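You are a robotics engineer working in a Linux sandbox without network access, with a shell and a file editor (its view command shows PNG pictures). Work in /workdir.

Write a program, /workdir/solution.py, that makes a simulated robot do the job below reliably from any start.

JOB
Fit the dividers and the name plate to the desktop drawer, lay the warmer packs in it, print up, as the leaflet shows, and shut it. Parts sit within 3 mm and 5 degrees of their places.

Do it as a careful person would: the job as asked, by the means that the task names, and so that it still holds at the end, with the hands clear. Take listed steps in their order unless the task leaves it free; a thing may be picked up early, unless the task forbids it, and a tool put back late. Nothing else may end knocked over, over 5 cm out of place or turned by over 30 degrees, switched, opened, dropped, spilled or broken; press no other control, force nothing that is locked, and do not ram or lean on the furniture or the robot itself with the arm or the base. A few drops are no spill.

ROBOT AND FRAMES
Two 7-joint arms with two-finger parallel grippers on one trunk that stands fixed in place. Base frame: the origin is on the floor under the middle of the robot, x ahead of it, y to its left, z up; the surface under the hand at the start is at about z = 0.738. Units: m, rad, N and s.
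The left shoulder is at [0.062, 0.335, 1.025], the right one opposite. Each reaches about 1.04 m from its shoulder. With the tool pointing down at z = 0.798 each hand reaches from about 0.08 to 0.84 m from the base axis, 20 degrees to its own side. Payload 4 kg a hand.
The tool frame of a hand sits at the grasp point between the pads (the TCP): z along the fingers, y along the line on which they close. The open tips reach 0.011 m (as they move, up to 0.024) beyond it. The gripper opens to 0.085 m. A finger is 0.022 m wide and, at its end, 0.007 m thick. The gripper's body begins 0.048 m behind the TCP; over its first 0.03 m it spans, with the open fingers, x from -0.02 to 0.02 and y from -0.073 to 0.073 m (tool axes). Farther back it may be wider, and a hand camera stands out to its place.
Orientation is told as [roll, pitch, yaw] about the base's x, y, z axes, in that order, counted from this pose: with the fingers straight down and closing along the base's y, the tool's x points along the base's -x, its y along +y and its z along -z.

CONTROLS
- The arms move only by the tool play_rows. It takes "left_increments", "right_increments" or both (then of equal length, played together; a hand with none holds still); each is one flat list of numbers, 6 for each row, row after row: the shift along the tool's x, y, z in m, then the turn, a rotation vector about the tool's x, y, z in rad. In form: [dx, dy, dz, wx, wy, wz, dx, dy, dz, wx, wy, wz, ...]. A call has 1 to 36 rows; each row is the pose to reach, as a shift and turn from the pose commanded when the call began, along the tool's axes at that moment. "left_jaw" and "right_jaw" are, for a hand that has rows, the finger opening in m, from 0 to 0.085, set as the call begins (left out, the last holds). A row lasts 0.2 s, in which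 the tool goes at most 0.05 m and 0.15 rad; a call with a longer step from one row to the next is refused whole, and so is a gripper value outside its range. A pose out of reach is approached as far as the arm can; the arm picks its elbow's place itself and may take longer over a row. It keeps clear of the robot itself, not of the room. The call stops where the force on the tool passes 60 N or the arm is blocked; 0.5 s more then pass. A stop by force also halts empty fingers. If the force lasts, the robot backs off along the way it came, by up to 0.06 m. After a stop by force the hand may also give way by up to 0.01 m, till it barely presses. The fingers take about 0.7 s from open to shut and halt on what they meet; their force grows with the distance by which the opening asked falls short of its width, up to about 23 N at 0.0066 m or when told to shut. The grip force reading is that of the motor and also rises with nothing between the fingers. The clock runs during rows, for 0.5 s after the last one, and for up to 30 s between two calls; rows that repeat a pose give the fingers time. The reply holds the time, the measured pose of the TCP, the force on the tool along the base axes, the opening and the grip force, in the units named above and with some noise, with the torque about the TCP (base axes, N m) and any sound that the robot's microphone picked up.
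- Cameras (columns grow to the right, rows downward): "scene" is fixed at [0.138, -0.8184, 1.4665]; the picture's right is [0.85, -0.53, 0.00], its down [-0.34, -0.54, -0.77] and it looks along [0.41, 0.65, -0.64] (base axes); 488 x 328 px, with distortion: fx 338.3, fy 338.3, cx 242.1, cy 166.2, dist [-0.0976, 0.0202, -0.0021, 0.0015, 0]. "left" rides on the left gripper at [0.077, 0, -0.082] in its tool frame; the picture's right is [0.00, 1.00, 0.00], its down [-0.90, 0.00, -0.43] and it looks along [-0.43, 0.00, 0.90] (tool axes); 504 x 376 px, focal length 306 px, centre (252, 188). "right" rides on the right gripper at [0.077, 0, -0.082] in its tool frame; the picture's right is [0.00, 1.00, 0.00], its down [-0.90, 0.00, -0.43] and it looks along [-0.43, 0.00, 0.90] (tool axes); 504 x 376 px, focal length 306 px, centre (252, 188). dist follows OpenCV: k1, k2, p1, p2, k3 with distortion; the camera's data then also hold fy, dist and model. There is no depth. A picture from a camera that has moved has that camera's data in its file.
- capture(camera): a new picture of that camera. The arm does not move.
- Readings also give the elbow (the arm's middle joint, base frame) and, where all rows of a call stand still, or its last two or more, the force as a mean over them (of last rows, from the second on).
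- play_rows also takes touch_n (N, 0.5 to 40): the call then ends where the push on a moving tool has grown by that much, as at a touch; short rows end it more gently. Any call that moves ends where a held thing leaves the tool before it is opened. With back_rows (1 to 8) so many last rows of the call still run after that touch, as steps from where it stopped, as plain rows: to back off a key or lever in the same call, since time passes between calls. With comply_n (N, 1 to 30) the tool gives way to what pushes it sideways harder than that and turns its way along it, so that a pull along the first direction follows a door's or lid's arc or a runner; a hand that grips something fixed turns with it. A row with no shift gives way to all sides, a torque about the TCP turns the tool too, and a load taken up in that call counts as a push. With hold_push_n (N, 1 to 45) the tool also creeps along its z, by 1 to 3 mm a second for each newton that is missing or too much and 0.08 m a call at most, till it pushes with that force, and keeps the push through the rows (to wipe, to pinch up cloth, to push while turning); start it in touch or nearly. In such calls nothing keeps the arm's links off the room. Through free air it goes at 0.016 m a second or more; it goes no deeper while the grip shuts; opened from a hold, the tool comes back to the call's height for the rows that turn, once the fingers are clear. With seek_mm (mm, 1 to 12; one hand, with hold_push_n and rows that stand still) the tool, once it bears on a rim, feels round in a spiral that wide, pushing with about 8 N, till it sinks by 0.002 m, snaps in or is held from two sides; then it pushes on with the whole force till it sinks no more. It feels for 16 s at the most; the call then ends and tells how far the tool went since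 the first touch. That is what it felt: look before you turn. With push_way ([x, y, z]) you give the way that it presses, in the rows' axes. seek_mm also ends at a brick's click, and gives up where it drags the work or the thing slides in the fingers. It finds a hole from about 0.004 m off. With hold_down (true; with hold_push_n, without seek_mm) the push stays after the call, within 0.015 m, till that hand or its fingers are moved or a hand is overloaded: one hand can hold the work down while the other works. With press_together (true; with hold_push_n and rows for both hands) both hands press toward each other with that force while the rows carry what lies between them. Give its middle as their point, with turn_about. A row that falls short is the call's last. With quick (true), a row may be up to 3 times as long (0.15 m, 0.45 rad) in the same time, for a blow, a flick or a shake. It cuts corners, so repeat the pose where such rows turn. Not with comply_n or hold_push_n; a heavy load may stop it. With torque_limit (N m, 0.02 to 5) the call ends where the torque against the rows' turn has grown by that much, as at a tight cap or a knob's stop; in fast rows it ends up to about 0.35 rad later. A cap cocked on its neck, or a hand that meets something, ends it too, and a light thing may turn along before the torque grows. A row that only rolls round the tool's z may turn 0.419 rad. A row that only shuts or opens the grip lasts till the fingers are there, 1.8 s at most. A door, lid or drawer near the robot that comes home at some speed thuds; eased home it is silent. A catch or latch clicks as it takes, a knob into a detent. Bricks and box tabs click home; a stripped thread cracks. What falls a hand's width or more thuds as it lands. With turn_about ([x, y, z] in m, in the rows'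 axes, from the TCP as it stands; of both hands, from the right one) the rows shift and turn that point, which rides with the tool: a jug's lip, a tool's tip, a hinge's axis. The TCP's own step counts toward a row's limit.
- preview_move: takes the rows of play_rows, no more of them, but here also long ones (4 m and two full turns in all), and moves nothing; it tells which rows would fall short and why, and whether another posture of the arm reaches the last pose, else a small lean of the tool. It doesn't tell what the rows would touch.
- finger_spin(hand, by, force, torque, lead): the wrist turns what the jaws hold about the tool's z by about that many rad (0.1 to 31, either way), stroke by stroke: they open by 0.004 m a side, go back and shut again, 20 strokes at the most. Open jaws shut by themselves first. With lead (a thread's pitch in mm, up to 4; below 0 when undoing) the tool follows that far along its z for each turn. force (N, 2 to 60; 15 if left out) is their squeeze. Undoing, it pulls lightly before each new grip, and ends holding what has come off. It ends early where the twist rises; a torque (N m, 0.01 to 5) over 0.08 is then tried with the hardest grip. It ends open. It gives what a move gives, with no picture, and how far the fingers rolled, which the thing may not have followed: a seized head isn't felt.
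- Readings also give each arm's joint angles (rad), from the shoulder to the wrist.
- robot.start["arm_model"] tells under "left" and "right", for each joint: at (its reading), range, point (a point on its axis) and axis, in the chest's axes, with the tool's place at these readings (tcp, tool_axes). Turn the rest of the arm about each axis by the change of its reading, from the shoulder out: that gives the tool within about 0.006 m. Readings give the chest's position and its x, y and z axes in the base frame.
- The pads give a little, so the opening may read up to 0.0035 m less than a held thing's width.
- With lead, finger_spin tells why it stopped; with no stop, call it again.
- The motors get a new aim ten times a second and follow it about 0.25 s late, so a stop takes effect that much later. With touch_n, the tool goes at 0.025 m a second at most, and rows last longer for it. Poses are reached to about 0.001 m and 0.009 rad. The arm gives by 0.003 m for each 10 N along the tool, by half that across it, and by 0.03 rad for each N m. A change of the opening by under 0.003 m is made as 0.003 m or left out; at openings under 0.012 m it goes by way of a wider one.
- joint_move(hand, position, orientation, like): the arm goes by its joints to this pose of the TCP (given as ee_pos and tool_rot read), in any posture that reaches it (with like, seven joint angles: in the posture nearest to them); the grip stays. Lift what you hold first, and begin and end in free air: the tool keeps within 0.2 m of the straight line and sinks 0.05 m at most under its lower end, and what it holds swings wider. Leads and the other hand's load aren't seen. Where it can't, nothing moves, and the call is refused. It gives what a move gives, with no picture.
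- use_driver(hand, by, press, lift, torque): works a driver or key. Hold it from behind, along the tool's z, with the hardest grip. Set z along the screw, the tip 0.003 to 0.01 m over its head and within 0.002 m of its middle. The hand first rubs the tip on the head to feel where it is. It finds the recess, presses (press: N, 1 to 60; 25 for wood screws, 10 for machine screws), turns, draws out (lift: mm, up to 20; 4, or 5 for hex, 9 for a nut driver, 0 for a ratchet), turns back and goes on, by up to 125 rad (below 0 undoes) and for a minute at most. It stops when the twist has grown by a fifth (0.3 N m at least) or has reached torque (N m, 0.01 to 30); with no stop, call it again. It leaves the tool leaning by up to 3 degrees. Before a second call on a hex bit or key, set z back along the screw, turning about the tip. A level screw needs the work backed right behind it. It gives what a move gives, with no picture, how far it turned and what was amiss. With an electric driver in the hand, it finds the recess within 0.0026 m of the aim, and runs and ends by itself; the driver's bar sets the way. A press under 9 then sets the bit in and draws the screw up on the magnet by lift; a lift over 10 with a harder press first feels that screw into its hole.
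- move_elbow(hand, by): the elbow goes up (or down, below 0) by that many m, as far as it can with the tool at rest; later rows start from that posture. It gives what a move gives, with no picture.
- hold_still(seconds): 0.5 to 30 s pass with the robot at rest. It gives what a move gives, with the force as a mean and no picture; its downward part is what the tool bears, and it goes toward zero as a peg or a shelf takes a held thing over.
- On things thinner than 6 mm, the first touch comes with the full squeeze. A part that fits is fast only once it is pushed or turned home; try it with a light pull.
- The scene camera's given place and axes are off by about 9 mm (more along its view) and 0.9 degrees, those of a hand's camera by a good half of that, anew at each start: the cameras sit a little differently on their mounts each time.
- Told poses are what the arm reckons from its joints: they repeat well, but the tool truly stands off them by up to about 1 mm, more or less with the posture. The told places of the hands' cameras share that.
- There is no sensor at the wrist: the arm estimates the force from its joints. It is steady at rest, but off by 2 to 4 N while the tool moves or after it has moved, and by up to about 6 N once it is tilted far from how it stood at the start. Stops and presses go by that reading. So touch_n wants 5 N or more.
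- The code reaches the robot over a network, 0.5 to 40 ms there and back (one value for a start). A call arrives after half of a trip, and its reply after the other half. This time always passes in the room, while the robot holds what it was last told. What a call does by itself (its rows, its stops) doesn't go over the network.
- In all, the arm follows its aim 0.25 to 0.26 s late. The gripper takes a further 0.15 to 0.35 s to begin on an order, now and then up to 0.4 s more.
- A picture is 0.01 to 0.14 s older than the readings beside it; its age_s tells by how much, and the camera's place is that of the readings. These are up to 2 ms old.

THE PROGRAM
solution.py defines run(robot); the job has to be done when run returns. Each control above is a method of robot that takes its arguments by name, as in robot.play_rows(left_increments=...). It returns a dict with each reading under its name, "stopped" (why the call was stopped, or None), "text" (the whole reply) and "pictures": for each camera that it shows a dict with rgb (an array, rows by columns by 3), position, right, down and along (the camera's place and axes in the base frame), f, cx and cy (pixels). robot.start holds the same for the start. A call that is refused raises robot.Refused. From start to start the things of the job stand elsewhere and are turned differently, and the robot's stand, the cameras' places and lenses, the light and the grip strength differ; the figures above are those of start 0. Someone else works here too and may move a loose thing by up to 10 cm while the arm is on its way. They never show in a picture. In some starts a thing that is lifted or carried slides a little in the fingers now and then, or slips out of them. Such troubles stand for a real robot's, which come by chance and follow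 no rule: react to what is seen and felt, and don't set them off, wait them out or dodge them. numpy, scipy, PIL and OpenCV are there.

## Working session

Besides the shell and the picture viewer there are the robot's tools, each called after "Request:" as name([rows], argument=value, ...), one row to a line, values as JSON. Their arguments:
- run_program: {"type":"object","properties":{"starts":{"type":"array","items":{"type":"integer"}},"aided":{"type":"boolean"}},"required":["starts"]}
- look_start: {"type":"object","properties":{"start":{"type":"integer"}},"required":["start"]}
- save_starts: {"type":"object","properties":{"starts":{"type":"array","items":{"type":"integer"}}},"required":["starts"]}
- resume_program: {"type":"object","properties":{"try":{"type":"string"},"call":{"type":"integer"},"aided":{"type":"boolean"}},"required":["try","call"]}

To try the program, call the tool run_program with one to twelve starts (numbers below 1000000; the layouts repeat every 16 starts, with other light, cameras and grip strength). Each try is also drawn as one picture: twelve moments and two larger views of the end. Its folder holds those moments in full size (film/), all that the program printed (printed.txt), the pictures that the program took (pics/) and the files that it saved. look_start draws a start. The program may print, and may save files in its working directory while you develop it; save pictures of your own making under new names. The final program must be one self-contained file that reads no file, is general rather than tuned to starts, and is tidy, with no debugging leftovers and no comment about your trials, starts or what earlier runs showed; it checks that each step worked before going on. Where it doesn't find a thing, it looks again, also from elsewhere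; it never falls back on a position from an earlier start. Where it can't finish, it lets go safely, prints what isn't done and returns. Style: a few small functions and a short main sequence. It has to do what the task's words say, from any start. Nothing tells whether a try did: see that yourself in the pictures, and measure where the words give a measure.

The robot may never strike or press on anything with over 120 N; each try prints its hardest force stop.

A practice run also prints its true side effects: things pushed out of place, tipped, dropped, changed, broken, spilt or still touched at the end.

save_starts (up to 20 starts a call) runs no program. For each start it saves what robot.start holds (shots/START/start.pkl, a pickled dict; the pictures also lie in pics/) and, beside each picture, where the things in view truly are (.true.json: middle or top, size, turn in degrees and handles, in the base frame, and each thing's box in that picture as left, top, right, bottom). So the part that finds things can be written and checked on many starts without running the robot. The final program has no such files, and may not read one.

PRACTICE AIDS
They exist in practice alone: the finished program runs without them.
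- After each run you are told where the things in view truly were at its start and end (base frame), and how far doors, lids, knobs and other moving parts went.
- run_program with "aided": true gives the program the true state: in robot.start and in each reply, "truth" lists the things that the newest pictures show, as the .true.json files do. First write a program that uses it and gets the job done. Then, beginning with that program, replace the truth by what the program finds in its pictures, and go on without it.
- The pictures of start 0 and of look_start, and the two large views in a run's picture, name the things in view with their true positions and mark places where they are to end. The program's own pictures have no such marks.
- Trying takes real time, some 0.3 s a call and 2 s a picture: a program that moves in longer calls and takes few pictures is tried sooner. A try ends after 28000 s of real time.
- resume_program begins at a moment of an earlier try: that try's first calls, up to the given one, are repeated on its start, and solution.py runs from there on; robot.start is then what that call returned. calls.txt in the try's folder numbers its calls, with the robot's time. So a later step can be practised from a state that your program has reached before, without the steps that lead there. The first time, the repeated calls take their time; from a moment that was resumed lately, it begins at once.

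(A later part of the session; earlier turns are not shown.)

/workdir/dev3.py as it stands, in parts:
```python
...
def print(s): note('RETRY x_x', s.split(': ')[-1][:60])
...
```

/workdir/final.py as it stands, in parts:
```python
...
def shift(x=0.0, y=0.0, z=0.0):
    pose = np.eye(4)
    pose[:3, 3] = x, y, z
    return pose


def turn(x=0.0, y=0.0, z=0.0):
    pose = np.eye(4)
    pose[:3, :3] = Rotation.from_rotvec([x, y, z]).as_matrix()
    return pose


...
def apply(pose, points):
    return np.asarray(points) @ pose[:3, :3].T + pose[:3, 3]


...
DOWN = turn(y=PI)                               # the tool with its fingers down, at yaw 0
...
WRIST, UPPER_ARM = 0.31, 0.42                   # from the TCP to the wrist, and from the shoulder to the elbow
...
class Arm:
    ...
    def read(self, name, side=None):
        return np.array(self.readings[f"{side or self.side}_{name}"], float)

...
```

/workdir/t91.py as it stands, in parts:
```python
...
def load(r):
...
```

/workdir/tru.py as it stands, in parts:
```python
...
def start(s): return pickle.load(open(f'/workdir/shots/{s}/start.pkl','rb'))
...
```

```bash
cd /workdir && cat fin/e.py
```

```text
# ---------------------------------------------------------------- taking things

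# The tool's pose in the thing's frame (hold) and for picking, the thing's pose in its seat, its width between
# the fingers, how far they reach down its sides, and their opening as they come.
Grasp = collections.namedtuple("Grasp", "cost thing hold pick seat width depth opening")
FEEL = 0.009                                    # how far below the top of a flat part the fingers feel for a floor


def upper_side(thing):
    """The middle of the thing's upper side, in its own frame, with z outward."""
    side = max(SIDES[:1] if thing.shape is PACK else SIDES, key=lambda side: thing.pose[2] @ side[:, 2])
    return side @ shift(z=abs(side[:3, 2]) @ thing.shape.half)


def is_upright(thing):
    return upper_side(thing)[2, 2] == 1


def is_lying(thing):
    return upper_side(thing)[1, 2] != 0


def apart(a, b, shape):
    """How far the ends of a shape are from each other in two poses."""
    ends = shape.half * [[1, 0, 0], [-1, 0, 0]]
    return np.linalg.norm(apply(a, ends) - apply(b, ends), axis=1).max()


def both_ways(bench, seat):
    return [bench.drawer.pose @ seat.pose @ turn(z=swap) for swap in (0, PI)]


def is_home(bench, thing, seat):
    return is_upright(thing) and min(apart(pose, thing.pose, thing.shape) for pose in both_ways(bench, seat)) < 0.002


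def diagonal_grips(pack):
    """A pack that leans on something can be gripped across two of its long edges by a hand that leans less."""
    slope = np.arctan2(pack.pose[2, 1], pack.pose[2, 2])
    return [shift(x, 0, -PACK.half[2]) @ turn(x=-np.sign(slope) * roll) @ shift(z=-past_middle)
            for roll, past_middle in ((0.18, 0.001), (0.35, 0.005), (0.6, 0.012)) for x in span(0.03, 0.015)
            if abs(slope) > roll]


def grips(thing):
    """Where the fingertips may go, from the middle of the thing's upper side. They close along y."""
    if thing.shape in (PACK, BLANK):
        return [shift(x, 0, -depth) for x in span(0.03, 0.015) for depth in (0.014, 0.008)] + diagonal_grips(thing)
    if thing.shape is PLATE and is_lying(thing):
        return [turn(z=PI / 2), shift(0.018), shift(-0.018)]
    if thing.shape is PLATE:
        return [shift(x, 0, -0.0095) for x in span(0.014, 0.014)]
    if is_lying(thing):
        return [shift(x) for x in span(thing.shape.half[0] - 0.015, 0.0135) if abs(x) > 0.05]
    return [shift(x, 0, -0.019) for x in ([0] if thing.shape is LONG else [0.021, -0.021]) if is_upright(thing)]


def twist(arm, tool):
    """How far the wrist is from the middle of its range."""
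    return abs(yaw_and_lean(tool)[0] - arm.easy_yaw(tool[:3, 3]))


def can_lift(arm, tool):
    return arm.reaches(tool) and arm.reaches(shift(z=0.08) @ tool) and twist(arm, tool) < 2.7


def has_room(grasp, obstacles):
    """The fingers must shut on nothing else. Beside a part that lies flat they need some leeway, and go deeper."""
    def is_free(opening, deeper=0.0):
        return not inside(apply(grasp.pick @ shift(z=deeper), hand_points(opening)), obstacles)

    if not (is_free(grasp.opening) and is_free(grasp.width + 0.002)):
        return False
    if grasp.thing.shape is BLANK:
        return not inside(apply(grasp.seat @ grasp.hold, hand_points(grasp.opening)), obstacles)
    return not is_lying(grasp.thing) or (is_free(1.5 * grasp.opening - 0.5 * grasp.width)
                                         and (not is_free(grasp.opening, FEEL) or is_free(grasp.width, FEEL)))


def grasps_at(arm, thing, grip, seats):
    """The ways to hold a thing at a grip with which the arm reaches both it and a seat, leaning as little as can be."""
    tips, aslant = upper_side(thing) @ grip, np.arcsin(grip[2, 1])
    _, half_width, half_height = thing.shape.half @ abs(tips[:3, :3])
    width, depth = 2 * half_width, half_height - tips[:3, 3] @ tips[:3, 2]
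    if aslant:                                  # held by its rounded edges, a pack is let go just over its place
        width -= 0.007 * abs(aslant)
        seats = [seat @ shift(z=0.018) @ turn(x=-aslant) for seat in seats]
    slope = abs((thing.pose @ upper_side(thing))[2, 1])
    pitches, leans, cramps = span(0.6, 0.05), np.arange(0, 0.3, 0.04), (0, 0.06, 0.11 + 8 * slope)
    if is_lying(thing):
        pitches, leans, cramps = span(0.2, 0.1), [0], (0, 0.36, 0.66)
    if thing.shape is BLANK:                    # to be turned over, it is taken with the hand well aslant
        pitches = np.outer((1, -1), (0.45, 0.6, 0.75, 0.9)).ravel()
    for flip, pitch in itertools.product((0, PI), pitches):
        hold = (tips @ shift(z=0.011 * abs(np.sin(pitch))) @ turn(y=pitch) @ turn(z=flip) @ DOWN
                @ shift(z=-tip_reach(width)))
        cost = abs(pitch) + 12 * abs(aslant) + 20 * abs(grip[0, 3]) - 150 * depth + np.linalg.inv(hold)[0, 3]
        for lean in leans:
            pick = arm.leant(thing.pose @ hold, (thing.pose @ tips)[:3, 3], lean)
            if can_lift(arm, pick):
                for seat in (seat for seat in seats or [thing.pose] if can_lift(arm, seat @ hold)):
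                    put = seat @ hold
                    strain = 4 * (lean + max(-0.4, put[2, 2])) + max(1.2, twist(arm, pick), twist(arm, put))
                    for room, cramp in zip((0.014, 0.008, 0.003), cramps):
                        yield Grasp(cost + strain + cramp, thing, hold, pick, seat, width, depth, width + room)
                break


def plan_grasp(arm, thing, seats, obstacles):
    """The easiest grasp that has room for the fingers; None if there is none."""
    grasps = [grasp for grip in grips(thing) for grasp in grasps_at(arm, thing, grip, seats)]
    return next((grasp for grasp in sorted(grasps, key=lambda grasp: grasp.cost) if has_room(grasp, obstacles)), None)


def close_in(bench, arm, thing, seats, locate):
    """Comes down till just over the thing, measuring it anew on the way. Gives the grasp."""
    low = False
    for _ in range(8):
        grasp, before = plan_grasp(arm, thing, seats, bench.obstacles() + [bench.other(arm).hand]), thing.pose
        if grasp is None:
            raise NoRoom(f"the fingers cannot get at the {thing.name}")
        hover = grasp.pick @ shift(z=-grasp.depth - (0.012 if low else 0.052))
        arm.travel(hover, 0 if low else bench.height(0.1), jaw=grasp.opening if low else grasp.opening + 0.01)
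        locate(bench, arm, thing, arm.look())
        steady = apart(before, thing.pose, thing.shape) < (0.004 if low else 0.015)
        if steady and low:
            return grasp._replace(pick=thing.pose @ between(before, grasp.pick))
        low = steady
    raise Trouble(f"the views of the {thing.name} do not agree")


def take(bench, arm, thing, seats, locate):
    """Grips the thing. Beside a part that lies flat, the fingers first feel for what it lies on. Gives the grasp."""
    grasp = close_in(bench, arm, thing, seats, locate)
    arm.move(grasp.pick @ shift(z=-grasp.depth - 0.006), 0.05)
    deeper, speed = (FEEL, 0.008) if is_lying(thing) else (0, 0.025)
    if not arm.slide(grasp.pick @ shift(z=deeper), speed, touch_n=7):
        if between(grasp.pick, arm.pose)[2, 3] < -0.4 * grasp.depth:
            raise NoRoom(f"the fingers meet something beside the {thing.name}")
        arm.slide(arm.pose @ shift(z=tip_reach(grasp.opening) - tip_reach(grasp.width)), speed)
    if not max(grasp.width - 0.004, 0.0012) < arm.grip(grasp.width - 0.007) < grasp.width + 0.003:
        raise Trouble(f"the {thing.name} is not in the fingers")
    sunk = shift(z=between(grasp.pick, arm.pose)[2, 3])
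    arm.load = grasp._replace(hold=grasp.hold @ sunk, pick=grasp.pick @ sunk)
    return arm.load


def drag_moves(bench, thing):
    """Ways to drag a thing, the shortest first. A pack that lies near its place goes straight there."""
    top = level(thing.pose @ upper_side(thing))
    square = wrap(2 * (heading(bench.drawer.pose) - heading(top))) / 2
    homes = [at_height(pose, top[2, 3]) for seat in PACK_SEATS for pose in both_ways(bench, seat)
             if thing.shape is PACK and apart(pose, thing.pose, PACK) < 0.03]
    ends = [top @ shift(x, y) @ turn(z=yaw) for x in span(0.18, 0.015) for y in span(0.048, 0.008) if x or y
            for yaw in (0, square)]
    return [end @ np.linalg.inv(top) for end in homes + sorted(ends, key=lambda end: apart(end, top, thing.shape))]


def drag_holds(arm, thing, opening):
    """Tool poses with the fingertips spread along the thing's top, those in its middle first."""
    top = thing.pose @ upper_side(thing)
    tools = [level(top) @ shift(x, y, tip_reach(opening)) @ turn(z=side) @ DOWN for side in (PI / 2, -PI / 2)
             for x in span(thing.shape.half[0] - opening, 0.015) for y in (0, 0.008, -0.008)]
    return sorted(tools, key=lambda tool: abs(between(top, tool)[:2, 3]) @ [1, 5] + 0.002 * twist(arm, tool))


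def plan_drag(bench, arm, thing, seats, opening):
    """The shortest drag that brings a thing to where it can be gripped: the tool's pose on it, and the move."""
    def passes(points, move):
        return not inside(np.vstack(np.linspace(points, apply(move, points), 12)), obstacles)

    obstacles, tools, hand = bench.obstacles(), drag_holds(arm, thing, opening), hand_points(opening) - [0, 0, 0.002]
    rim = thing.shape.half * list(itertools.product(span(0.95, 0.05), (-0.85, 0.85), (-0.85, 0.85)))
    rim = np.array([point for point in apply(thing.pose, rim) + [0, 0, 0.003] if not inside([point], obstacles)])
    for move in drag_moves(bench, thing) if len(rim) else []:
        there = thing.at(move @ thing.pose)
        if between(bench.drawer.pose, there.pose)[0, 3] > FRONT_X - 0.035 and passes(rim, move):
            grasp = plan_grasp(arm, there, seats, obstacles)
            if grasp and (thing.shape is PACK or grasp.opening > grasp.width + 0.01):
                for tool in tools:
                    if arm.reaches(tool) and arm.reaches(move @ tool) and passes(apply(tool, hand), move):
                        return tool, move
    raise Trouble(f"the fingers cannot get at the {thing.name}")


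def drag(bench, arm, thing, opening, tool, move):
    """Presses the fingertips on a thing's top and draws it along."""
    arm.travel(shift(z=0.03) @ tool, bench.height(0.11), jaw=opening)
    arm.slide(shift(z=-0.008) @ tool, 0.012, touch_n=6)
    arm.slide(at_height(move @ tool, arm.aim[2, 3]), 0.015, hold_push_n=6)
    arm.aim = arm.pose
    arm.slide(shift(z=0.04) @ arm.aim)
    thing.pose = move @ thing.pose


def drag_clear(bench, arm, thing, seats):
    """Slides a thing that lies too close to others to where it can be gripped."""
    opening = min(thing.shape.half[0], 0.04)
    drag(bench, arm, thing, opening, *plan_drag(bench, arm, thing, seats, opening))
```

```bash
cd /workdir && cat fin/g.py fin/z.py
```

```text
# ---------------------------------------------------------------- packs

def stray_packs(bench, view):
    """The packs in the view that are not laid yet."""
    def is_laid(pack):
        return any(np.linalg.norm(view.project(pack.pose[:3, 3]) - view.project(laid.pose[:3, 3])) < 20
                   for laid in bench.contents() if laid.name == pack.name)

    packs = find_packs(view, bench.height(0.012))
    for pack in packs:
        bench.colours.setdefault(pack.name, []).append(wrapper_colour(pack, view))
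    return [pack for pack in packs if not is_laid(pack)]


def find_tumbled(bench, name, view, seen):
    """A pack of this kind in the view that has come to stand on edge or to lie print down, or None."""
    colour, others = np.median(bench.colours[name], 0), bench.known() + seen
    pixel = find_patch(view, colour, [thing for thing in others if thing.shape is PACK])
    if pixel is None:
        return None
    pack = Thing(name, BLANK, shift(*view.on_plane(pixel, bench.height(0.025))[0]))
    views = bench.look_round(view.arm, pack, 0.3)
    share, middle = fit_blank(pack, views, others), span(0.006, 0.003)
    plain = max(colour_match(face_colours(view, pack.pose, middle, middle), colour).mean() for view in views)
    return pack if share > 0.7 and (plain > 0.3 or pack.pose[2, 2] < 0.55) else None


def study_pack(bench, arm, pack):
    """Measures a pack that may lie any way, from several sides."""
    views = bench.look_round(arm, pack, 0.26)
    spots = np.stack(np.meshgrid(span(0.04, 0.003), span(0.04, 0.003), span(0.045, 0.003) + 0.04), -1)
    spots = apply(at_height(level(pack.pose), bench.height(0)), spots.reshape(len(spots), -1, 3))
    purple = sum(cv2.remap(diamonds(view, bench.height(0.02)), np.float32(view.project(spots)), None, cv2.INTER_LINEAR)
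                 for view in views)
    pack.pose = shift(*spots.reshape(-1, 3)[purple.argmax()]) @ shift(z=-DIAMOND[2])
    if search(pack, views, (0.005, 0.005, 0.003, 0.6, 0.6, PI / 2), TUMBLED) < 0.5:
        raise Trouble(f"the {pack.name} is not where it was")
    read_print(pack, max(views, key=lambda view: fit(pack, [view], FIXED, (), [1.5])))


def seek_pack(bench, free):
    """Looks round for a pack for the free seats: the farthest ahead or, after a mishap, the one that was handled."""
    arm, name, lost, far_ahead = bench.right, free[0].name, bench.loose, shift(2, -0.3)
    spots = [(0.07, -0.33), (0.1, -0.5), (0.05, -0.15), (0.25, -0.35), (-0.08, -0.35), (0.0, 0.05)]
    if lost:
        spots.insert(0, between(bench.drawer.pose, lost.pose)[:2, 3])
    for x, y in spots:
        view = bench.view_drawer(arm, (x, y, 0), 0.42)
        seen = stray_packs(bench, view)
        wanted = sorted((pack for pack in seen if pack.name == name),
                        key=lambda pack: gap(pack.pose, lost.pose if lost else far_ahead))
        if len(wanted) < (len(free) if lost else 1) and name in bench.colours:
            tumbled = find_tumbled(bench, name, view, seen)
            wanted = [tumbled] if tumbled else wanted
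        for pack in wanted:
            bench.loose, bench.packs = pack, [other for other in seen if other is not pack]
            if lost and pack.shape is PACK:
                study_pack(bench, arm, pack)
            if lost or pack is wanted[-1] or plan_grasp(arm, pack, both_ways(bench, free[0]), bench.obstacles()):
                return pack
    raise Trouble(f"no {name} is to be seen")


def locate_pack(bench, arm, pack, view):
    """Measures a pack from close by, or from farther off if glare hides its print or it has been moved."""
    start, expected = arm.aim, pack.pose
    if pack.shape is BLANK:
        fit(pack, [view], SLIDING, bench.known() + bench.packs, (2.5, 1.5))
    elif search(pack, [view], (0.015, 0.015, 0.012, 0, 0, 0.15), LYING) > 0.7:
        read_print(pack, view)
    else:
        pack.pose, opening = expected, arm.read("opening")
        study_pack(bench, arm, pack)
        arm.travel(start, bench.height(0.11), jaw=opening)
    if pack.pose[2, 2] > np.cos(0.06):
        pack.pose = level(pack.pose)


def carry_pack(bench, arm, pack, seat):
    """Takes the pack, sees how it sits in the fingers once over its cell, and sets it down there."""
    grasp = take(bench, arm, pack, both_ways(bench, seat), locate_pack)
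    if pack.name != seat.name:
        raise Trouble(f"a {pack.name} is in the fingers")
    arm.slide(shift(z=0.025) @ arm.aim)
    tool = grasp.seat @ grasp.hold
    arm.travel(shift(z=0.062) @ tool, tool[2, 3] + 0.07, speed=0.15)
    pack.pose = meant = arm.pose @ np.linalg.inv(grasp.hold)
    if search(pack, [arm.look()], (0.015, 0.002, 0.012, 0.2, 0.4, 0), PACK_IN_HAND) < 0.7:
        raise Trouble(f"the {pack.name} is not to be seen in the fingers")
    roll = to_six(between(meant, pack.pose))[3]         # the pads keep it square
    tool = grasp.seat @ between(pack.pose @ turn(x=-roll), arm.pose)
    arm.move(shift(z=0.058) @ tool, 0.05)
    arm.slide(tool, 0.025, touch_n=8)
    if arm.pose[2, 3] > tool[2, 3] + 0.012:
        raise Trouble(f"the {pack.name} does not go into its cell")
    arm.release(grasp.width + 0.002)
    arm.slide(shift(z=0.018) @ arm.aim, 0.03)
    arm.grip(0.052)                                     # narrower, to rise clear of the dividers
    arm.slide(shift(z=0.05) @ arm.aim, 0.08)
    pack.pose = bench.drawer.pose @ seat.pose


def topple(bench, arm, pack):
    """Draws the top of a pack that stands on edge to the side where it has more room to lie."""
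    def room(way):
        return next((step for step in range(8) if inside([foot + (0.01 + 0.01 * step) * way + k * way / 300
                                                          for k in range(3)], bench.obstacles())), 8)

    top, outward = (pack.pose @ upper_side(pack))[:3, 3], pack.pose[:3, 2] * (1, 1, 0)
    foot = 1.4 * pack.pose[:3, 3] - 0.4 * top
    move = shift(*0.045 * max((-outward, outward), key=room) / np.linalg.norm(outward))
    tools = [arm.leant(drag_holds(arm, pack, 0)[0], top, lean) for lean in (0, 0.15, 0.3, 0.45)]
    drag(bench, arm, pack, 0, next((tool for tool in tools if arm.reaches(tool, 0.03)), tools[-1]), move)


def turn_over(bench, arm, pack):
    """Sets a pack that lay print down on its end on top of the case, so far past upright that it sinks on its back."""
    on_end = bench.case.pose @ shift(0.055, -0.12, CASE_TOP + 0.045) @ turn(z=PI / 2) @ turn(y=-1.95)
    grasp = take(bench, arm, pack, [on_end, on_end @ turn(z=PI)], locate_pack)
    arm.slide(shift(z=0.025) @ arm.aim)
    arm.travel(shift(z=0.03) @ grasp.seat @ grasp.hold, bench.height(0.18), speed=0.12)
    arm.slide(grasp.seat @ grasp.hold, 0.025, touch_n=8)
    arm.release(WIDE)
    arm.slide(arm.aim @ shift(z=-0.05), 0.03)


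def set_right(bench, arm, pack):
    """Brings a tumbled pack one step nearer to lying print up."""
    if not is_upright(pack):
        return topple(bench, arm, pack)
    try:
        return turn_over(bench, arm, pack)
    except NoRoom:
        return drag_clear(bench, arm, pack, [])


def miss_in_cell(bench, seat, view):
    """How far the pack on the floor of a cell lies from its place; None if the view does not tell."""
    place = bench.drawer.pose @ seat.pose
    pack = seat.at(place)
    share = search(pack, [view], (0.008, 0.016, 0, 0, 0, 0.15), SLIDING, [bench.drawer])
    read_print(pack, view)
    if share > 0.7 and pack.name == seat.name:
        return max(gap(place, pack.pose), 0.035 * abs(between(place, pack.pose)[1, 0]))
    return None


def lay_pack(bench, name):
    """Lays a pack of this kind in the next free cell of its row, or in the one that it has fallen into."""
    arm, free = bench.right, [seat for seat in PACK_SEATS if seat.name == name and seat not in bench.fitted]
    bench.left.park()
    if bench.loose:
        look_over(bench, arm)
    slide_drawer(bench, TRAVEL)
    pack = seek_pack(bench, free)
    if pack.shape is BLANK:
        set_right(bench, arm, pack)
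        raise Trouble(f"a {name} did not lie print up")
    seat = min(free, key=lambda seat: min(gap(bench.drawer.pose @ seat.pose, pack.pose), 0.05))
    if is_home(bench, pack, seat):
        return bench.tick_off(seat)
    try:
        carry_pack(bench, arm, pack, seat)
    except NoRoom:
        if gap(pack.pose, shift(*arm.shoulder)) > max(ARM_LENGTH - 0.03, gap(pack.pose, shift(*bench.left.shoulder))):
            arm.park()
            arm = bench.left
        drag_clear(bench, arm, pack, [])
    miss = miss_in_cell(bench, seat, look_over(bench, arm, [pack]))
    if miss is None:
        miss = miss_in_cell(bench, seat, bench.view_drawer(arm, seat.pose[:3, 3], 0.25, slant=0.3))
    if miss is None or miss > 0.0024:
        raise Trouble(f"a {name} does not lie in its place")
    return bench.tick_off(seat)


def check_packs(bench):
    """Lays anew any pack that has been shifted since it was laid."""
    bench.left.park()
    view = look_over(bench, bench.right)
    for seat in PACK_SEATS:
        if seat in bench.fitted and (miss_in_cell(bench, seat, view) or 0) > 0.0026:
            bench.fitted.remove(seat)
    for seat in PACK_SEATS:
        while seat not in bench.fitted:
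            bench.loose = bench.loose or seat.at(bench.drawer.pose @ seat.pose)
            lay_pack(bench, seat.name)


# ---------------------------------------------------------------- the job

ATTEMPTS = 12                                   # at each step
MISHAPS = (Trouble, ValueError, cv2.error)      # the last two come of a picture that cannot be measured


def get_ready(bench):
    """Finds the drawer and its parts, and makes the two arms and their cameras agree."""
    bench.left.unwind()
    bench.right.unwind()
    bench.left.park()
    by_right = calibrate_on_drawer(bench, bench.right, [find_drawer(bench)])
    bench.right.park()
    correction = calibrate_on_drawer(bench, bench.left, []) @ np.linalg.inv(by_right)
    bench.right.base, bench.right.aim = correction @ bench.right.base, correction @ bench.right.aim
    find_parts(bench)


def measure_cells(bench):
    """From here on the dividers count as a part of the drawer."""
    bench.drawer.shape, bench.fitted = DIVIDED_DRAWER, []
    bench.left.park()
    look_over(bench, bench.right)


def shut_drawer(bench):
    bench.left.park()
    look_over(bench, bench.right)
    slide_drawer(bench, 0.0)


def let_go(bench):
    """Puts back whatever a hand still holds, and lifts the hands clear."""
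    for arm in (bench.left, bench.right):
        with contextlib.suppress(Trouble):
            if arm.load:
                arm.slide(shift(z=0.02) @ arm.pose)
                arm.travel(shift(z=0.03) @ arm.load.pick, bench.height(0.12), speed=0.12)
                arm.slide(arm.load.pick, 0.02, touch_n=8)
        with contextlib.suppress(Trouble):
            if bench.drawer.pose is not None and arm.pose[2, 3] < bench.height(0.12):
                arm.aim = arm.pose
                arm.release(max(arm.read("opening") + 0.003, 0.016))
                arm.slide(arm.pose @ shift(z=-0.03), 0.03, touch_n=25)
                arm.slide(at_height(arm.pose, max(arm.pose[2, 3], bench.height(0.12))), 0.1)
            arm.park()


def persist(bench, task, step, *details):
    """Does a step; after a mishap it lets go and begins the step anew. Tells whether it got done."""
    for _ in range(ATTEMPTS):
        try:
            step(bench, *details)
            return True
        except MISHAPS as mishap:
            print(f"While trying to {task}: {mishap}.")
            let_go(bench)
    return False


def run(robot):
    bench = Bench(robot)
    steps = [("find the drawer and its parts", get_ready),
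             *[(f"fit the {seat.name}", fit_part, seat) for seat in DIVIDER_SEATS],
             ("measure the cells", measure_cells),
             *[(f"lay a {seat.name}", lay_pack, seat.name) for seat in PACK_SEATS],
             ("fit the name plate", fit_part, PLATE_SEAT),
             ("check the packs", check_packs),
             ("press the dividers home", press_dividers),
             ("shut the drawer", shut_drawer)]
    while steps and persist(bench, *steps[0]):
        steps.pop(0)
    if steps:
        print(f"Not done: {', '.join(step[0] for step in steps)}.")
```

```bash
cd /workdir && cat fin/f.py; sed -n 28,95p fin/b.py
```

```text
# ---------------------------------------------------------------- finding dividers and the name plate

def find_parts(bench):
    arm, tray = bench.left, Thing("tray", FULL_TRAY, None)
    for x, y in ((0.08, 0.35), (0.0, 0.45), (0.2, 0.4)):
        tray.pose = bench.drawer.pose @ shift(x, y, TABLE_Z)
        view = bench.view_drawer(arm, (x - 0.02, y, 0), 0.48)
        if search(tray, [view], (0.2, 0.15, 0, 0, 0, 0.5), ON_TABLE) > 0.6:
            bench.place_tray(at_height(tray.pose, bench.height(TABLE_Z)))
            return
    raise Trouble("the divider tray is not to be seen")


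def levelled(part):
    return level(part.pose @ upper_side(part)) @ np.linalg.inv(upper_side(part))


def locate_part(bench, arm, part, view):
    """Measures a part from close by. One that the other hand holds out may sit askew in its fingers."""
    others = bench.known()
    if is_lying(part):
        share = search(part, [view], (0, 0, 0.002, 0, 0.01, 0), (0.001,) + FLAT[1:], others)
    else:
        askew = part.at(part.pose)
        share = search(part, [view], (0, 0.006, 0, 0, 0, 0.03), IN_STAND, others)
        share_askew = search(askew, [view], (0, 0.01, 0, 0, 0, 0.2), IN_STAND, others) if bench.other(arm).load else 0
        if share_askew > share:
            share, part.pose = share_askew, askew.pose
        if (abs(part.pose[2, :2]) < (0.0015 / part.shape.half[0], 0.12)).all():
            part.pose = levelled(part)
    if share < 0.4:
        raise Trouble(f"the {part.name} is not where it was")


def find_in_stand(bench, arm, part):
    distance = 0.15 + 1.4 * part.shape.half[0]
    view = arm.look_at(part.pose[:3, 3], distance, heading(bench.tray.pose) + PI, 0.1, bench.height(0.13))
    locate_part(bench, arm, part, view)
    align_ends(part, [view], 0.012, bench.waiting + [bench.tray])


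def survey(bench):
    """Views of the whole way from the seats to the stands, always from the same places."""
    bench.right.park()
    return [bench.view_drawer(bench.left, (x, y, 0), 0.4, slant=slant)
            for x, y, slant in ((-0.04, -0.02, -0.3), (-0.02, 0.16, 0), (0.02, 0.3, 0))]


def rough_finds(bench, part, views):
    """For each level, and each side that the part can lie on, where the views show it best."""
    finds, sides = [], SIDES[:3 if part.shape is PLATE else 2]
    for side, floor in itertools.product(sides, (TABLE_Z + 0.003, 0, WALL_TOP / 2, WALL_TOP)):
        axes = abs(side[:3, :3])
        finds.append(part.at(bench.drawer.pose @ shift(0.04, 0.15, floor + axes[2] @ part.shape.half) @ side))
        search(finds[-1], views, np.r_[(0.24, 0.4, 0) @ axes, 1.8 * axes[2]], FIXED)
    return finds


def find_change(bench, part, views):
    """The likeliest pose of a part that has come to lie anywhere since the survey before it was picked."""
    half, known, finds = part.shape.half[0], bench.known(), []
    for view, earlier in zip(views, bench.surveyed):
        view.keep_changes(earlier, bench.height(0))
    for found in [part.at(part.pose)] + rough_finds(bench, part, views):
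        search(found, views, (0.6 * half, 0.012, 0.012, 0.9, 0.02 / half, 0.02 / half), TUMBLED)
        align_ends(found, views, 0.6 * half, known)
        share = fit(found, views, TUMBLED, known, (2.5, 1.5))
        shown = [len(outline(view, found, known)[0]) / len(part.shape.points) for view in views]
        fresh = np.dot(shown, [scan(found, view, found.pose[None], 0, known)[0] for view in views]) / (sum(shown) + 0.1)
        is_another = any(thing.shape is part.shape and gap(thing.pose, found.pose) < 0.008 for thing in known)
        if not is_another and apply(found.pose, part.shape.points)[:, 2].min() > bench.height(TABLE_Z - 0.005):
            finds.append((share + fresh, found.pose))
    merit, pose = max(finds, key=lambda find: find[0], default=(0, None))
    return pose if merit > 1.1 else part.pose


def study_part(bench, part):
    """Measures a part that may lie any way, from several sides. Shadows run beside its edges, so it tries many fits."""
    views, known, finds = bench.look_round(bench.left, part, 0.22 + part.shape.half[0]), bench.known(), []
    guesses = [(part.pose @ shift(0, y) @ turn(x=roll), TUMBLED) for y in span(0.004, 0.004) for roll in span(0.3, 0.3)]
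    if is_lying(part):
        guesses += [(at_height(levelled(part), bench.height(floor) + part.shape.half[1]), FLAT) for floor in FLOORS]
    for (pose, freedom), z in itertools.product(guesses, span(0.008, 0.004)):
        part.pose = pose @ shift(z=z)
        finds.append((fit(part, views, freedom, known, (2.5, 1.5)) + 0.08 * (freedom is FLAT), part.pose, freedom))
    _, part.pose, freedom = max(finds, key=lambda find: find[0])
    align_ends(part, views, 0.012, known)
    part.pose = max((part.pose, part.pose @ turn(x=PI)),
                    key=lambda pose: sum(likeness(part, pose, view, known) for view in views) + 0.02 * pose[2, 2])
    if fit(part, views, freedom, known, [1.5]) < 0.7:
        raise Trouble(f"the {part.name} is not to be seen")


def find_fallen(bench, part):
    """Seeks a lost part: in its stand, wherever the scene has changed, and else where it was last."""
    views, tray = survey(bench), bench.tray.at(bench.tray.pose)
    if search(tray, views, (0.01, 0.01, 0, 0, 0, 0.04), SLIDING, bench.known()) > 0.5:
        bench.place_tray(tray.pose)
    stood = part.at(bench.tray.pose @ STANDS[-1 - len(bench.waiting)].pose)
    in_stand = search(stood, views, (0.02, 0.003, 0.003, 0.15, 0.05, 0.03), TUMBLED, bench.known()) > 0.78
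    part.pose = stood.pose if in_stand else find_change(bench, part, views)
    study_part(bench, part)


# ---------------------------------------------------------------- fitting dividers and the name plate

def plan_handover(bench, giver, taker, seats):
    """Where to hold out a part so that the other hand can take it from its upper edge."""
    part, hold, offers = giver.load.thing, giver.load.hold, []
    rolls = 0.75, -0.75, 0.45, -0.45
    for x, y, yaw, roll in itertools.product((0.5, 0.44), (0, 0.1, -0.1), span(PI, PI / 12), rolls):
        pose = shift(x, y, bench.height(0.2)) @ turn(z=yaw) @ turn(x=roll)
        tool = pose @ hold
        if tool[2, 2] < 0 and tool[1, 2] < -0.3 and can_lift(giver, tool):
            grasp = plan_grasp(taker, part.at(pose), seats, [giver.hand.at(tool)])
            if grasp:
                bent_back = max(0.3, -tool[0, 2], -grasp.pick[0, 2])
                offers.append((grasp.cost + max(1.2, twist(giver, tool)) + tool[1, 2] + 5 * bent_back, pose))
    if not offers:
        raise Trouble(f"the {part.name} cannot be handed over")
    return min(offers, key=lambda offer: offer[0])[1]


def hand_over(bench, giver, taker, seat):
    """A part that lay flat is held by its edges; the other hand takes it by its faces, so that it can be fitted."""
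    giver.rise(bench.height(0.13), speed=0.12)
    giver.park(0.12)
    look_over(bench, taker)
    slide_drawer(bench, TRAVEL)
    taker.park()
    part, hold = giver.load.thing, giver.load.hold
    giver.move(plan_handover(bench, giver, taker, both_ways(bench, seat)) @ hold, 0.12)
    part.pose = giver.pose @ np.linalg.inv(hold)
    grasp = take(bench, taker, part, both_ways(bench, seat), locate_part)
    taker.load = grasp._replace(pick=grasp.seat @ grasp.hold)
    giver.release(giver.load.width + 0.012)
    giver.slide(giver.aim @ shift(z=-0.07))
    giver.park()
    taker.park(0.12)


def tipped_in_tray(bench, grasp):
    """The tool pose that sets a held part down aslant in the tray, so that it comes to lie flat."""
    tool = bench.tray.pose @ shift(-0.1) @ turn(y=-0.5) @ turn(z=PI / 2) @ DOWN
    lowest = apply(tool @ np.linalg.inv(grasp.hold), grasp.thing.shape.points)[:, 2].min()
    return shift(z=bench.height(TABLE_Z + TRAY_FLOOR) - lowest) @ tool


def pick_part(bench, part, seat):
    """Gets the part upright into one hand, which it gives."""
    arm, seats = bench.left, both_ways(bench, seat) if is_upright(part) else []
    try:
        grasp = take(bench, arm, part, seats, locate_part)
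    except NoRoom:
        drag_clear(bench, arm, part, seats)
        raise
    arm.slide(shift(z=0.025) @ arm.aim)
    if seats:
        return arm
    if is_lying(part):
        hand_over(bench, arm, bench.right, seat)
        return bench.right
    arm.load = grasp._replace(pick=tipped_in_tray(bench, grasp))
    raise Trouble(f"the {part.name} is the wrong way up")


def watch(bench, arm, seat):
    """Sets the arm's camera where it sees the seat from the front and from its own side."""
    distance, yaw = (0.3, 0.6) if seat.shape is PLATE else (0.39, 1.05)
    point = apply(bench.drawer.pose @ seat.pose, (0, 0, 0.03))
    tool = viewpoint(point, distance, heading(bench.drawer.pose) - arm.sign * yaw, 0.85)
    with contextlib.suppress(OutOfReach):
        arm.travel(tool, bench.height(0.2), jaw=WIDE)


class Watcher:
    """The camera of an arm at rest, with its place made to agree with the drawer's pose as the other arm sees it."""

    def __init__(self, bench, arm, part):
        self.first, seen = arm.look(), bench.drawer.at(bench.drawer.pose)
        fit(seen, [self.first], SLIGHTLY, bench.contents() + [part], (6, 4, 2.5, 1.5))
        self.correction = bench.drawer.pose @ np.linalg.inv(seen.pose)
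        self.first.told = self.correction @ self.first.told

    def look(self):
        view = self.first.arm.look()
        view.told = self.correction @ view.told
        return view


def measure_held(bench, arm, part):
    """Measures the drawer, and the part in the arm's fingers, with both hands' cameras. Gives the watching one."""
    own = arm.look()
    measure_drawer(bench, [own], [part])
    things, watcher = [bench.drawer] + bench.contents(), Watcher(bench, bench.other(arm), part)
    search(part, [own, watcher.first], (0, 0, 0.01, 0, 0.15, 0), (0,) + IN_HAND[1:], things)
    align_ends(part, [own, watcher.first], 0.01, things)
    if fit(part, [own, watcher.first], IN_HAND, things, [1.5]) < 0.6:
        raise Trouble(f"the {part.name} is not to be seen in the fingers")
    return watcher


def insert(bench, arm, part, place):
    """Lowers the held part into its guides. If an end catches, which tilts the part, it lifts it and aims anew.

    Gives the watching camera.
    """
    entry, clear_of_front, leeway = (0.021, 0.005, 0.002) if part.shape is PLATE else (0.034, 0, 0.005)
    hold, along, checked, released = arm.load.hold, 0.0, 0.02, -0.001
    for across in (0, 0, 0.0012, -0.0012, 0.002, -0.002):
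        arm.move(bench.drawer.pose @ shift(-clear_of_front, 0, entry + 0.028) @ place @ hold, 0.08)
        part.pose = arm.pose @ np.linalg.inv(hold)
        watcher = measure_held(bench, arm, part)
        hold, goal = between(part.pose, arm.pose), bench.drawer.pose @ place @ shift(along, across)
        if part.shape is PLATE:                 # the fingers end on the drawer's front; it slides the rest of the way
            checked = released = FRONT_TOP + 0.0003 - apply(place @ hold, hand_points(0.003))[:, 2].min()
        free = all(arm.slide(goal @ shift(z=z) @ hold, 0.02, touch_n=10) for z in (entry + 0.004, checked))
        part.pose = meant = arm.pose @ np.linalg.inv(hold)
        if search(part, [watcher.look()], (0, 0, 0.012, 0, 0.2, 0), IN_GUIDES, [bench.drawer] + bench.contents()) > 0.6:
            lag, tilt = to_six(between(meant, part.pose))[[2, 4]]
            if free and lag + abs(tilt) * part.shape.half[0] < leeway:
                arm.slide(shift(z=released - checked) @ at_height(arm.pose, arm.aim[2, 3]), 0.015, touch_n=10)
                return watcher
            hold, along = between(part.pose, arm.pose), along + 0.0008 * np.sign(tilt)
        arm.slide(shift(z=0.02) @ arm.aim)
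    raise Trouble(f"the {part.name} does not go into its guides")


def is_seated(bench, part, goal, view):
    part.pose = goal
    if part.shape is PLATE:
        return read_name(view, goal) > LEGIBLE
    share = fit(part, [view], IN_SEAT, [bench.drawer] + bench.contents(), (2.5, 1.5))
    return share > 0.62 and apart(goal, part.pose, part.shape) < 0.003


def seat_part(bench, arm, seat):
    """Seats the part that the arm holds, while the other hand's camera watches."""
    part, tool = arm.load.thing, arm.load.seat @ arm.load.hold
    place = between(bench.drawer.pose, arm.load.seat)
    watch(bench, bench.other(arm), seat)
    arm.travel(shift(z=0.07) @ tool, tool[2, 3] + 0.08, speed=0.12)
    watcher = insert(bench, arm, part, place)
    arm.release(0.015)
    arm.slide(shift(z=0.05) @ arm.aim)
    views = [arm.look(), watcher.look()]
    measure_drawer(bench, views, [part.at(bench.drawer.pose @ place)])
    if not is_seated(bench, part, bench.drawer.pose @ place, views[1]):
        raise Trouble(f"the {part.name} does not sit in its place")


def find_again(bench, part, seat):
    """Finds a part after a mishap. Tells whether it has come to sit in its place after all."""
    look_over(bench, bench.right)
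    slide_drawer(bench, TRAVEL)
    if part.shape is PLATE:
        watch(bench, bench.right, seat)
        if read_name(bench.right.look(), bench.drawer.pose @ seat.pose) > LEGIBLE:
            return True
    find_fallen(bench, part)
    return is_home(bench, part, seat)


def fit_part(bench, seat):
    """Fits the next part from the tray or, after a mishap, the one that was being handled."""
    if not bench.loose:
        slide_drawer(bench, TRAVEL)
        bench.surveyed, bench.loose = survey(bench), bench.waiting.pop(0)
        find_in_stand(bench, bench.left, bench.loose)
    elif find_again(bench, bench.loose, seat):
        return bench.tick_off(seat)
    seat_part(bench, pick_part(bench, bench.loose, seat), seat)
    return bench.tick_off(seat)


def press_home(bench, arm, point):
    """Presses down on a point of the drawer's frame with shut fingers. Gives how much too high they stay."""
    tool = bench.drawer.pose @ shift(*point) @ shift(z=tip_reach(0)) @ turn(z=PI) @ DOWN
    arm.travel(shift(z=0.025) @ tool, bench.height(0.09), jaw=0)
    for push in (8, 25):
        arm.slide(shift(z=-0.0004 * push) @ tool, 0.012, touch_n=push)
        high = arm.pose[2, 3] - tool[2, 3]
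        if high < 0.002:
            break
    arm.slide(shift(z=0.03) @ tool)
    return high


def press_dividers(bench):
    """Fingers that brush a divider can draw it up, so all are pressed down where they cross."""
    for y in GUIDES_Y[::-1]:
        arm = bench.left if apply(bench.drawer.pose, (0, y, 0))[1] > -0.1 else bench.right
        bench.other(arm).park()
        if press_home(bench, arm, (0, y, DIVIDER_TOP)) > 0.003:
            raise Trouble("a divider does not go down")


    strength = np.hypot(xx - yy, 2 * xy) ** 0.75
    across = np.arctan2(2 * xy, xx - yy) / 2
    sure = strength / (strength + 0.03 ** 1.5)
    return np.array([sure * np.sin(across - k * PI / BINS) ** 16 for k in range(BINS)])


class View:
    """A picture of a hand's camera. The arm holds the corrections to the camera's told place."""

    def __init__(self, picture, arm, hands):
        self.arm, self.hands = arm, hands
        self.told = shift(*picture["position"])
        self.told[:3, :3] = Rotation.from_matrix(
            np.array([picture["right"], picture["down"], picture["along"]]).T).as_matrix()
        self.focal, self.centre = picture["f"], np.array([picture["cx"], picture["cy"]]) - 0.5
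        rgb = np.asarray(picture["rgb"], np.float32)
        self.rgb = cv2.GaussianBlur(rgb * np.float32(140 / np.percentile(rgb, 80)), (0, 0), 0.6)
        self.size = np.array(rgb.shape[1::-1])

    @property
    def pose(self):
        return self.arm.base @ self.told @ self.arm.mount

    def pixels(self, seen):
        """Pixels of points that are given in the camera's axes."""
        return seen[..., :2] / np.maximum(seen[..., 2:], 1e-3) * self.focal + self.centre

    def project(self, points):
        return self.pixels(apply(np.linalg.inv(self.pose), points))

    def on_plane(self, pixels, z):
        """Where the rays through these pixels meet the level plane at height z."""
        rays = np.c_[(np.atleast_2d(pixels) - self.centre) / self.focal, np.ones(len(np.atleast_2d(pixels)))]
        rays, eye = rays @ self.pose[:3, :3].T, self.pose[:3, 3]
        return eye + rays * (z - eye[2]) / np.minimum(rays[:, 2:], -1e-3)

    def frames(self, pixels, margin=6):
        return ((pixels > margin) & (pixels < self.size - 1 - margin)).all(-1)

    def shows(self, points, things):
        """Which points lie in the picture and behind none of the things."""
        shown = self.frames(self.project(points))
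        for thing in things:
            back = np.linalg.inv(thing.pose)
            start = apply(back, points[shown])[:, None]
            ray = apply(back, self.pose[:3, 3]) - start + 1e-12
            a = (thing.shape.boxes[:, 0] + 1e-5 - start) / ray
            b = (thing.shape.boxes[:, 1] - 1e-5 - start) / ray
            enter, leave = np.minimum(a, b).max(2), np.maximum(a, b).min(2)
            shown[shown] = ~((leave > np.maximum(enter, 0)) & (enter < 1)).any(1)
        return shown

    def sample(self, pixels):
        grid = pixels.reshape(len(pixels), -1, 2).astype(np.float32)
        colours = cv2.remap(self.rgb, grid, None, cv2.INTER_CUBIC, borderMode=cv2.BORDER_REPLICATE)
        return colours.reshape(pixels.shape[:-1] + (3,))

    def edges(self):
        return find_edges(np.log(self.rgb + 30))

    def keep_changes(self, earlier, z):
        """Wipes out the edges that an earlier view from the same place had too."""
        pixels = np.stack(np.meshgrid(*map(np.arange, self.size)), -1)
        old = earlier.sample(earlier.project(self.on_plane(pixels.reshape(-1, 2), z)).reshape(pixels.shape))
        new, old = np.log(self.rgb + 30), np.log(abs(old) + 30)
        fresh = np.minimum(self.edges, find_edges(new - old))
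        new, old = (cv2.GaussianBlur(light, (0, 0), 1) for light in (new - np.median(new - old, (0, 1)), old))
```

```bash
cd /workdir && cat cfg.py ex14.py rs.py r.sh b.sh; ls runs | tail -12; python - <<'E'
import pickle
s=pickle.load(open('shots/0/start.pkl','rb'))
print(s['arm_model']['right'])
E
```

```text
_PLAN={7:(0.045,-0.045,0.11,1.35),8:(0.16,-0.3,0.04,0,-1.95,1.57),9:(0.0,-0.225,0.1,1.2),10:(-0.045,-0.135,0.11,1.45),11:(0.0,-0.21,0.11,-1.3),12:(0.05,-0.3,0.07,1.6),13:(-0.045,-0.04,0.11,1.5),14:(0.0,-0.215,0.045,0,-1.95,1.57)}

# dev only: lets packs go on edge or upside down, to exercise the recovery
_travel = Arm.travel; _dropped = set(); _PLAN = {}
def _travel2(arm, target, clear, **o):
    import sys
    if not (arm.load and sys._getframe(1).f_code.co_name == 'carry_pack') or _STEP[0] in _dropped or _STEP[0] not in _PLAN:
        return _travel(arm, target, clear, **o)
    _dropped.add(_STEP[0]); bench = _BENCH[0]; grasp = arm.load
    x, y, z, roll, *more = _PLAN[_STEP[0]]; pitch, yaw = (more + [0, 0])[:2]
    tools = [bench.drawer.pose @ shift(x, y, z) @ turn(z=yaw) @ turn(x=roll) @ turn(y=pitch) @ turn(z=s) @ grasp.hold for s in (0, PI)]
    tool = min(tools, key=lambda t: abs(yaw_and_lean(t)[0] - PI))
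    arm.rise(bench.height(0.16)); arm.slide(at_height(tool, bench.height(0.16)), 0.15); arm.slide(shift(z=0.02) @ tool); arm.slide(tool, 0.025, touch_n=8)
    arm.release(0.066); arm.slide(arm.aim @ shift(z=-0.04), 0.1); arm.slide(shift(z=0.05) @ arm.aim); note('DROP', _PLAN[_STEP[0]])
    raise Trouble("dev drop")
Arm.travel = _travel2
import sys,subprocess,os
# rs.py RUN CALL [nsteps] [experiment]
S=[eval(l) for l in open(f'runs/{sys.argv[1]}/snaps.txt')]
if len(sys.argv)<3: print([s[:3] for s in S]); sys.exit()
s=[s for s in S if s[0]==int(sys.argv[2])][0]
import pickle,zlib,base64
if s[3].get('surveyed'):
    r=s[3]['surveyed'][0][1] or sys.argv[1]; log=pickle.load(open(f'runs/{r}/log.pkl','rb'))
    s[3]['surveyed']=[('view',r,v[2],base64.b64encode(zlib.compress(pickle.dumps(log[v[2]][2]['pictures']['left']))).decode()) for v in s[3]['surveyed']]
os.system('cat fin/[a-z].py %s src/dev.py dev3.py > solution.py'%' '.join(sys.argv[4:]))
open('solution.py','a').write('\n_RESUME = %r\n'%(s+(int(sys.argv[3]) if len(sys.argv)>3 else 1,),))
if int(sys.argv[1][:3])<43 and s[2]==16: open('solution.py','a').write('_RESUME = _RESUME[:2] + (15,) + _RESUME[3:]\n')
R=${1:-$(ls runs | tail -1)}; grep -v 'calib\|dev drop\|did not lie print\|miss None' runs/$R/notes.txt | sed 's/RETRY x_x/R:/; s/ warmer pack//' | cut -c1-130
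cat fin/[a-z].py > final.py; cat final.py src/dev.py dev3.py > solution.py; python -c "import solution"
057_start90
057_start91
057_start92
058_start67
059_start74
060_start72
061_start71
062_start74
063_start74
064_start88
065_start88
066_start67
{'at': [0.77877, 0.39183, 1.38579, 1.63642, -0.38764, 1.4392, -2.49408], 'range': [[-3.05433, 3.05433], [-2.19911, 2.19911], [-3.05433, 3.05433], [0.03491, 2.53073], [-3.05433, 3.05433], [-2.04204, 2.04204], [-3.05433, 3.05433]], 'point': [[0.06, -0.33, -0.1284], [0.0638, -0.3338, 0.0], [0.1254, -0.2819, 0.1944], [0.1859, -0.2206, 0.3865], [0.3542, -0.3401, 0.3569], [0.4382, -0.4031, 0.343], [0.4384, -0.4031, 0.1756]], 'axis': [[0.0, 0.0, 1.0], [-0.7024, 0.7117, 0.0], [-0.2717, -0.2682, -0.9242], [0.5174, 0.769, -0.3753], [-0.7919, 0.5965, 0.1307], [0.6017, 0.7988, -0.0005], [-0.0001, 0.0008, 1.0]], 'slides': [False, False, False, False, False, False, False], 'tcp': [0.4384, -0.4032, 0.0335], 'tool_axes': [[-1.0, -0.002, -0.0001], [-0.002, 1.0, -0.0008], [0.0001, -0.0008, -1.0]]}
```

```bash
cd /workdir && cat > t99.py <<'E'
import pickle,sys,numpy as np
exec(open('final.py').read())
for r in sys.argv[1:]:
    log=pickle.load(open(f'runs/{r}/log.pkl','rb'))
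    rows=[]
    for i,e in enumerate(log):
        rep=e[2]
        for side,s in (('left',1),('right',-1)):
            if isinstance(rep,dict) and f'{side}_joint angles' in rep:
                roll,pitch,yaw=rep[f'{side}_tool_rot']
                tool=shift(*rep[f'{side}_ee_pos'])@turn(z=yaw)@turn(y=pitch)@turn(x=roll)@DOWN
                way=apply(tool,[0,0,-WRIST])-np.array([0.062,0.335*s,1.025]); L=np.linalg.norm(way)
                g=np.arccos(np.clip((L*L+0.315**2-0.42**2)/(2*L*0.315),-1,1))
                a=np.arccos(tool[:3,2]@way/L)
                rows.append((i,s,abs(rep[f'{side}_joint angles'][5]),a-g,a,L))
    rows=np.array(rows); top=rows[np.argsort(-rows[:,2])]
    print(r,'max bend',rows[:,3].max().round(2)); 
    seen=set()
    for t in top:
        k=round(t[3],1)
        if k not in seen and t[2]>1.6: seen.add(k); print('  ',t.round(2))
E
sh b.sh; python t99.py 066_start67 057_start79 057_start81 057_start84 057_start90
```

```text
066_start67 max bend 2.06
   [449.    -1.     2.07   2.06   2.27   0.72]
   [464.    -1.     2.06   2.05   2.28   0.72]
   [76.   -1.    2.05  1.94  2.05  0.73]
   [77.   -1.    2.01  1.77  2.03  0.72]
   [29.   -1.    1.66  1.52  1.94  0.69]Traceback (most recent call last):
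  File "/workdir/t99.py", line 4, in <module>
    log=pickle.load(open(f'runs/{r}/log.pkl','rb'))
                    ~~~~^^^^^^^^^^^^^^^^^^^^^^^^^^
FileNotFoundError: [Errno 2] No such file or directory: 'runs/057_start79/log.pkl'
```

```bash
cd /workdir && python t99.py $(ls runs/*/log.pkl | tail -22 | cut -d/ -f2) 2>&1 | cut -c1-70
```

```text
044_start68 max bend 1.55
045_start68 max bend 1.32
046_start68 max bend 1.32
047_start68 max bend 1.26
048_start68 max bend 1.32
049_start68 max bend 1.27
   [26.    1.    1.77  1.26  2.23  0.51]
050_start68 max bend 1.48
   [129.    -1.     1.69   1.48   2.25   0.59]
   [65.    1.    1.63  1.26  2.23  0.51]
051_start57 max bend 1.65
   [208.    -1.     1.66   1.65   1.9    0.72]
   [6.12e+02 1.00e+00 1.61e+00 1.21e+00 2.07e+00 5.50e-01]
051_start62 max bend 1.5
052_start62 max bend 1.37
053_start62 max bend 1.3
054_start71 max bend 1.64
   [270.    -1.     1.66   1.64   1.93   0.71]
   [371.    -1.     1.61   1.53   1.97   0.68]
055_start74 max bend 1.57
   [18.   -1.    1.62  1.57  1.97  0.69]
058_start67 max bend 1.97
   [42.   -1.    1.95  1.97  1.97  0.74]
   [69.   -1.    1.74  1.65  2.15  0.67]
059_start74 max bend 2.02
   [234.    -1.     2.05   2.02   2.55   0.66]
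   [140.    -1.     2.02   1.89   2.15   0.72]
   [230.    -1.     1.92   1.84   2.51   0.62]
   [137.    -1.     1.87   1.67   2.11   0.68]
   [203.    -1.     1.65   1.31   2.21   0.54]
060_start72 max bend 1.92
   [204.    -1.     2.06   1.79   2.04   0.72]
   [202.    -1.     2.04   1.92   2.03   0.73]
   [200.    -1.     1.95   1.74   1.99   0.72]
   [199.    -1.     1.94   1.64   1.98   0.7 ]
   [141.    -1.     1.81   1.28   1.82   0.66]
   [171.    -1.     1.77   0.95   1.81   0.55]
   [137.    -1.     1.74   1.17   1.75   0.65]
   [168.    -1.     1.7    0.79   1.72   0.52]
061_start71 max bend 1.87
   [107.    -1.     1.96   1.87   1.96   0.73]
   [106.    -1.     1.93   1.84   1.96   0.73]
   [159.    -1.     1.8    1.65   2.16   0.67]
   [160.    -1.     1.79   1.61   2.17   0.65]
   [158.    -1.     1.67   1.49   2.1    0.64]
062_start74 max bend 1.41
063_start74 max bend 1.42
064_start88 max bend 1.48
065_start88 max bend 1.56
066_start67 max bend 2.06
   [449.    -1.     2.07   2.06   2.27   0.72]
   [464.    -1.     2.06   2.05   2.28   0.72]
   [76.   -1.    2.05  1.94  2.05  0.73]
   [77.   -1.    2.01  1.77  2.03  0.72]
   [29.   -1.    1.66  1.52  1.94  0.69]
```

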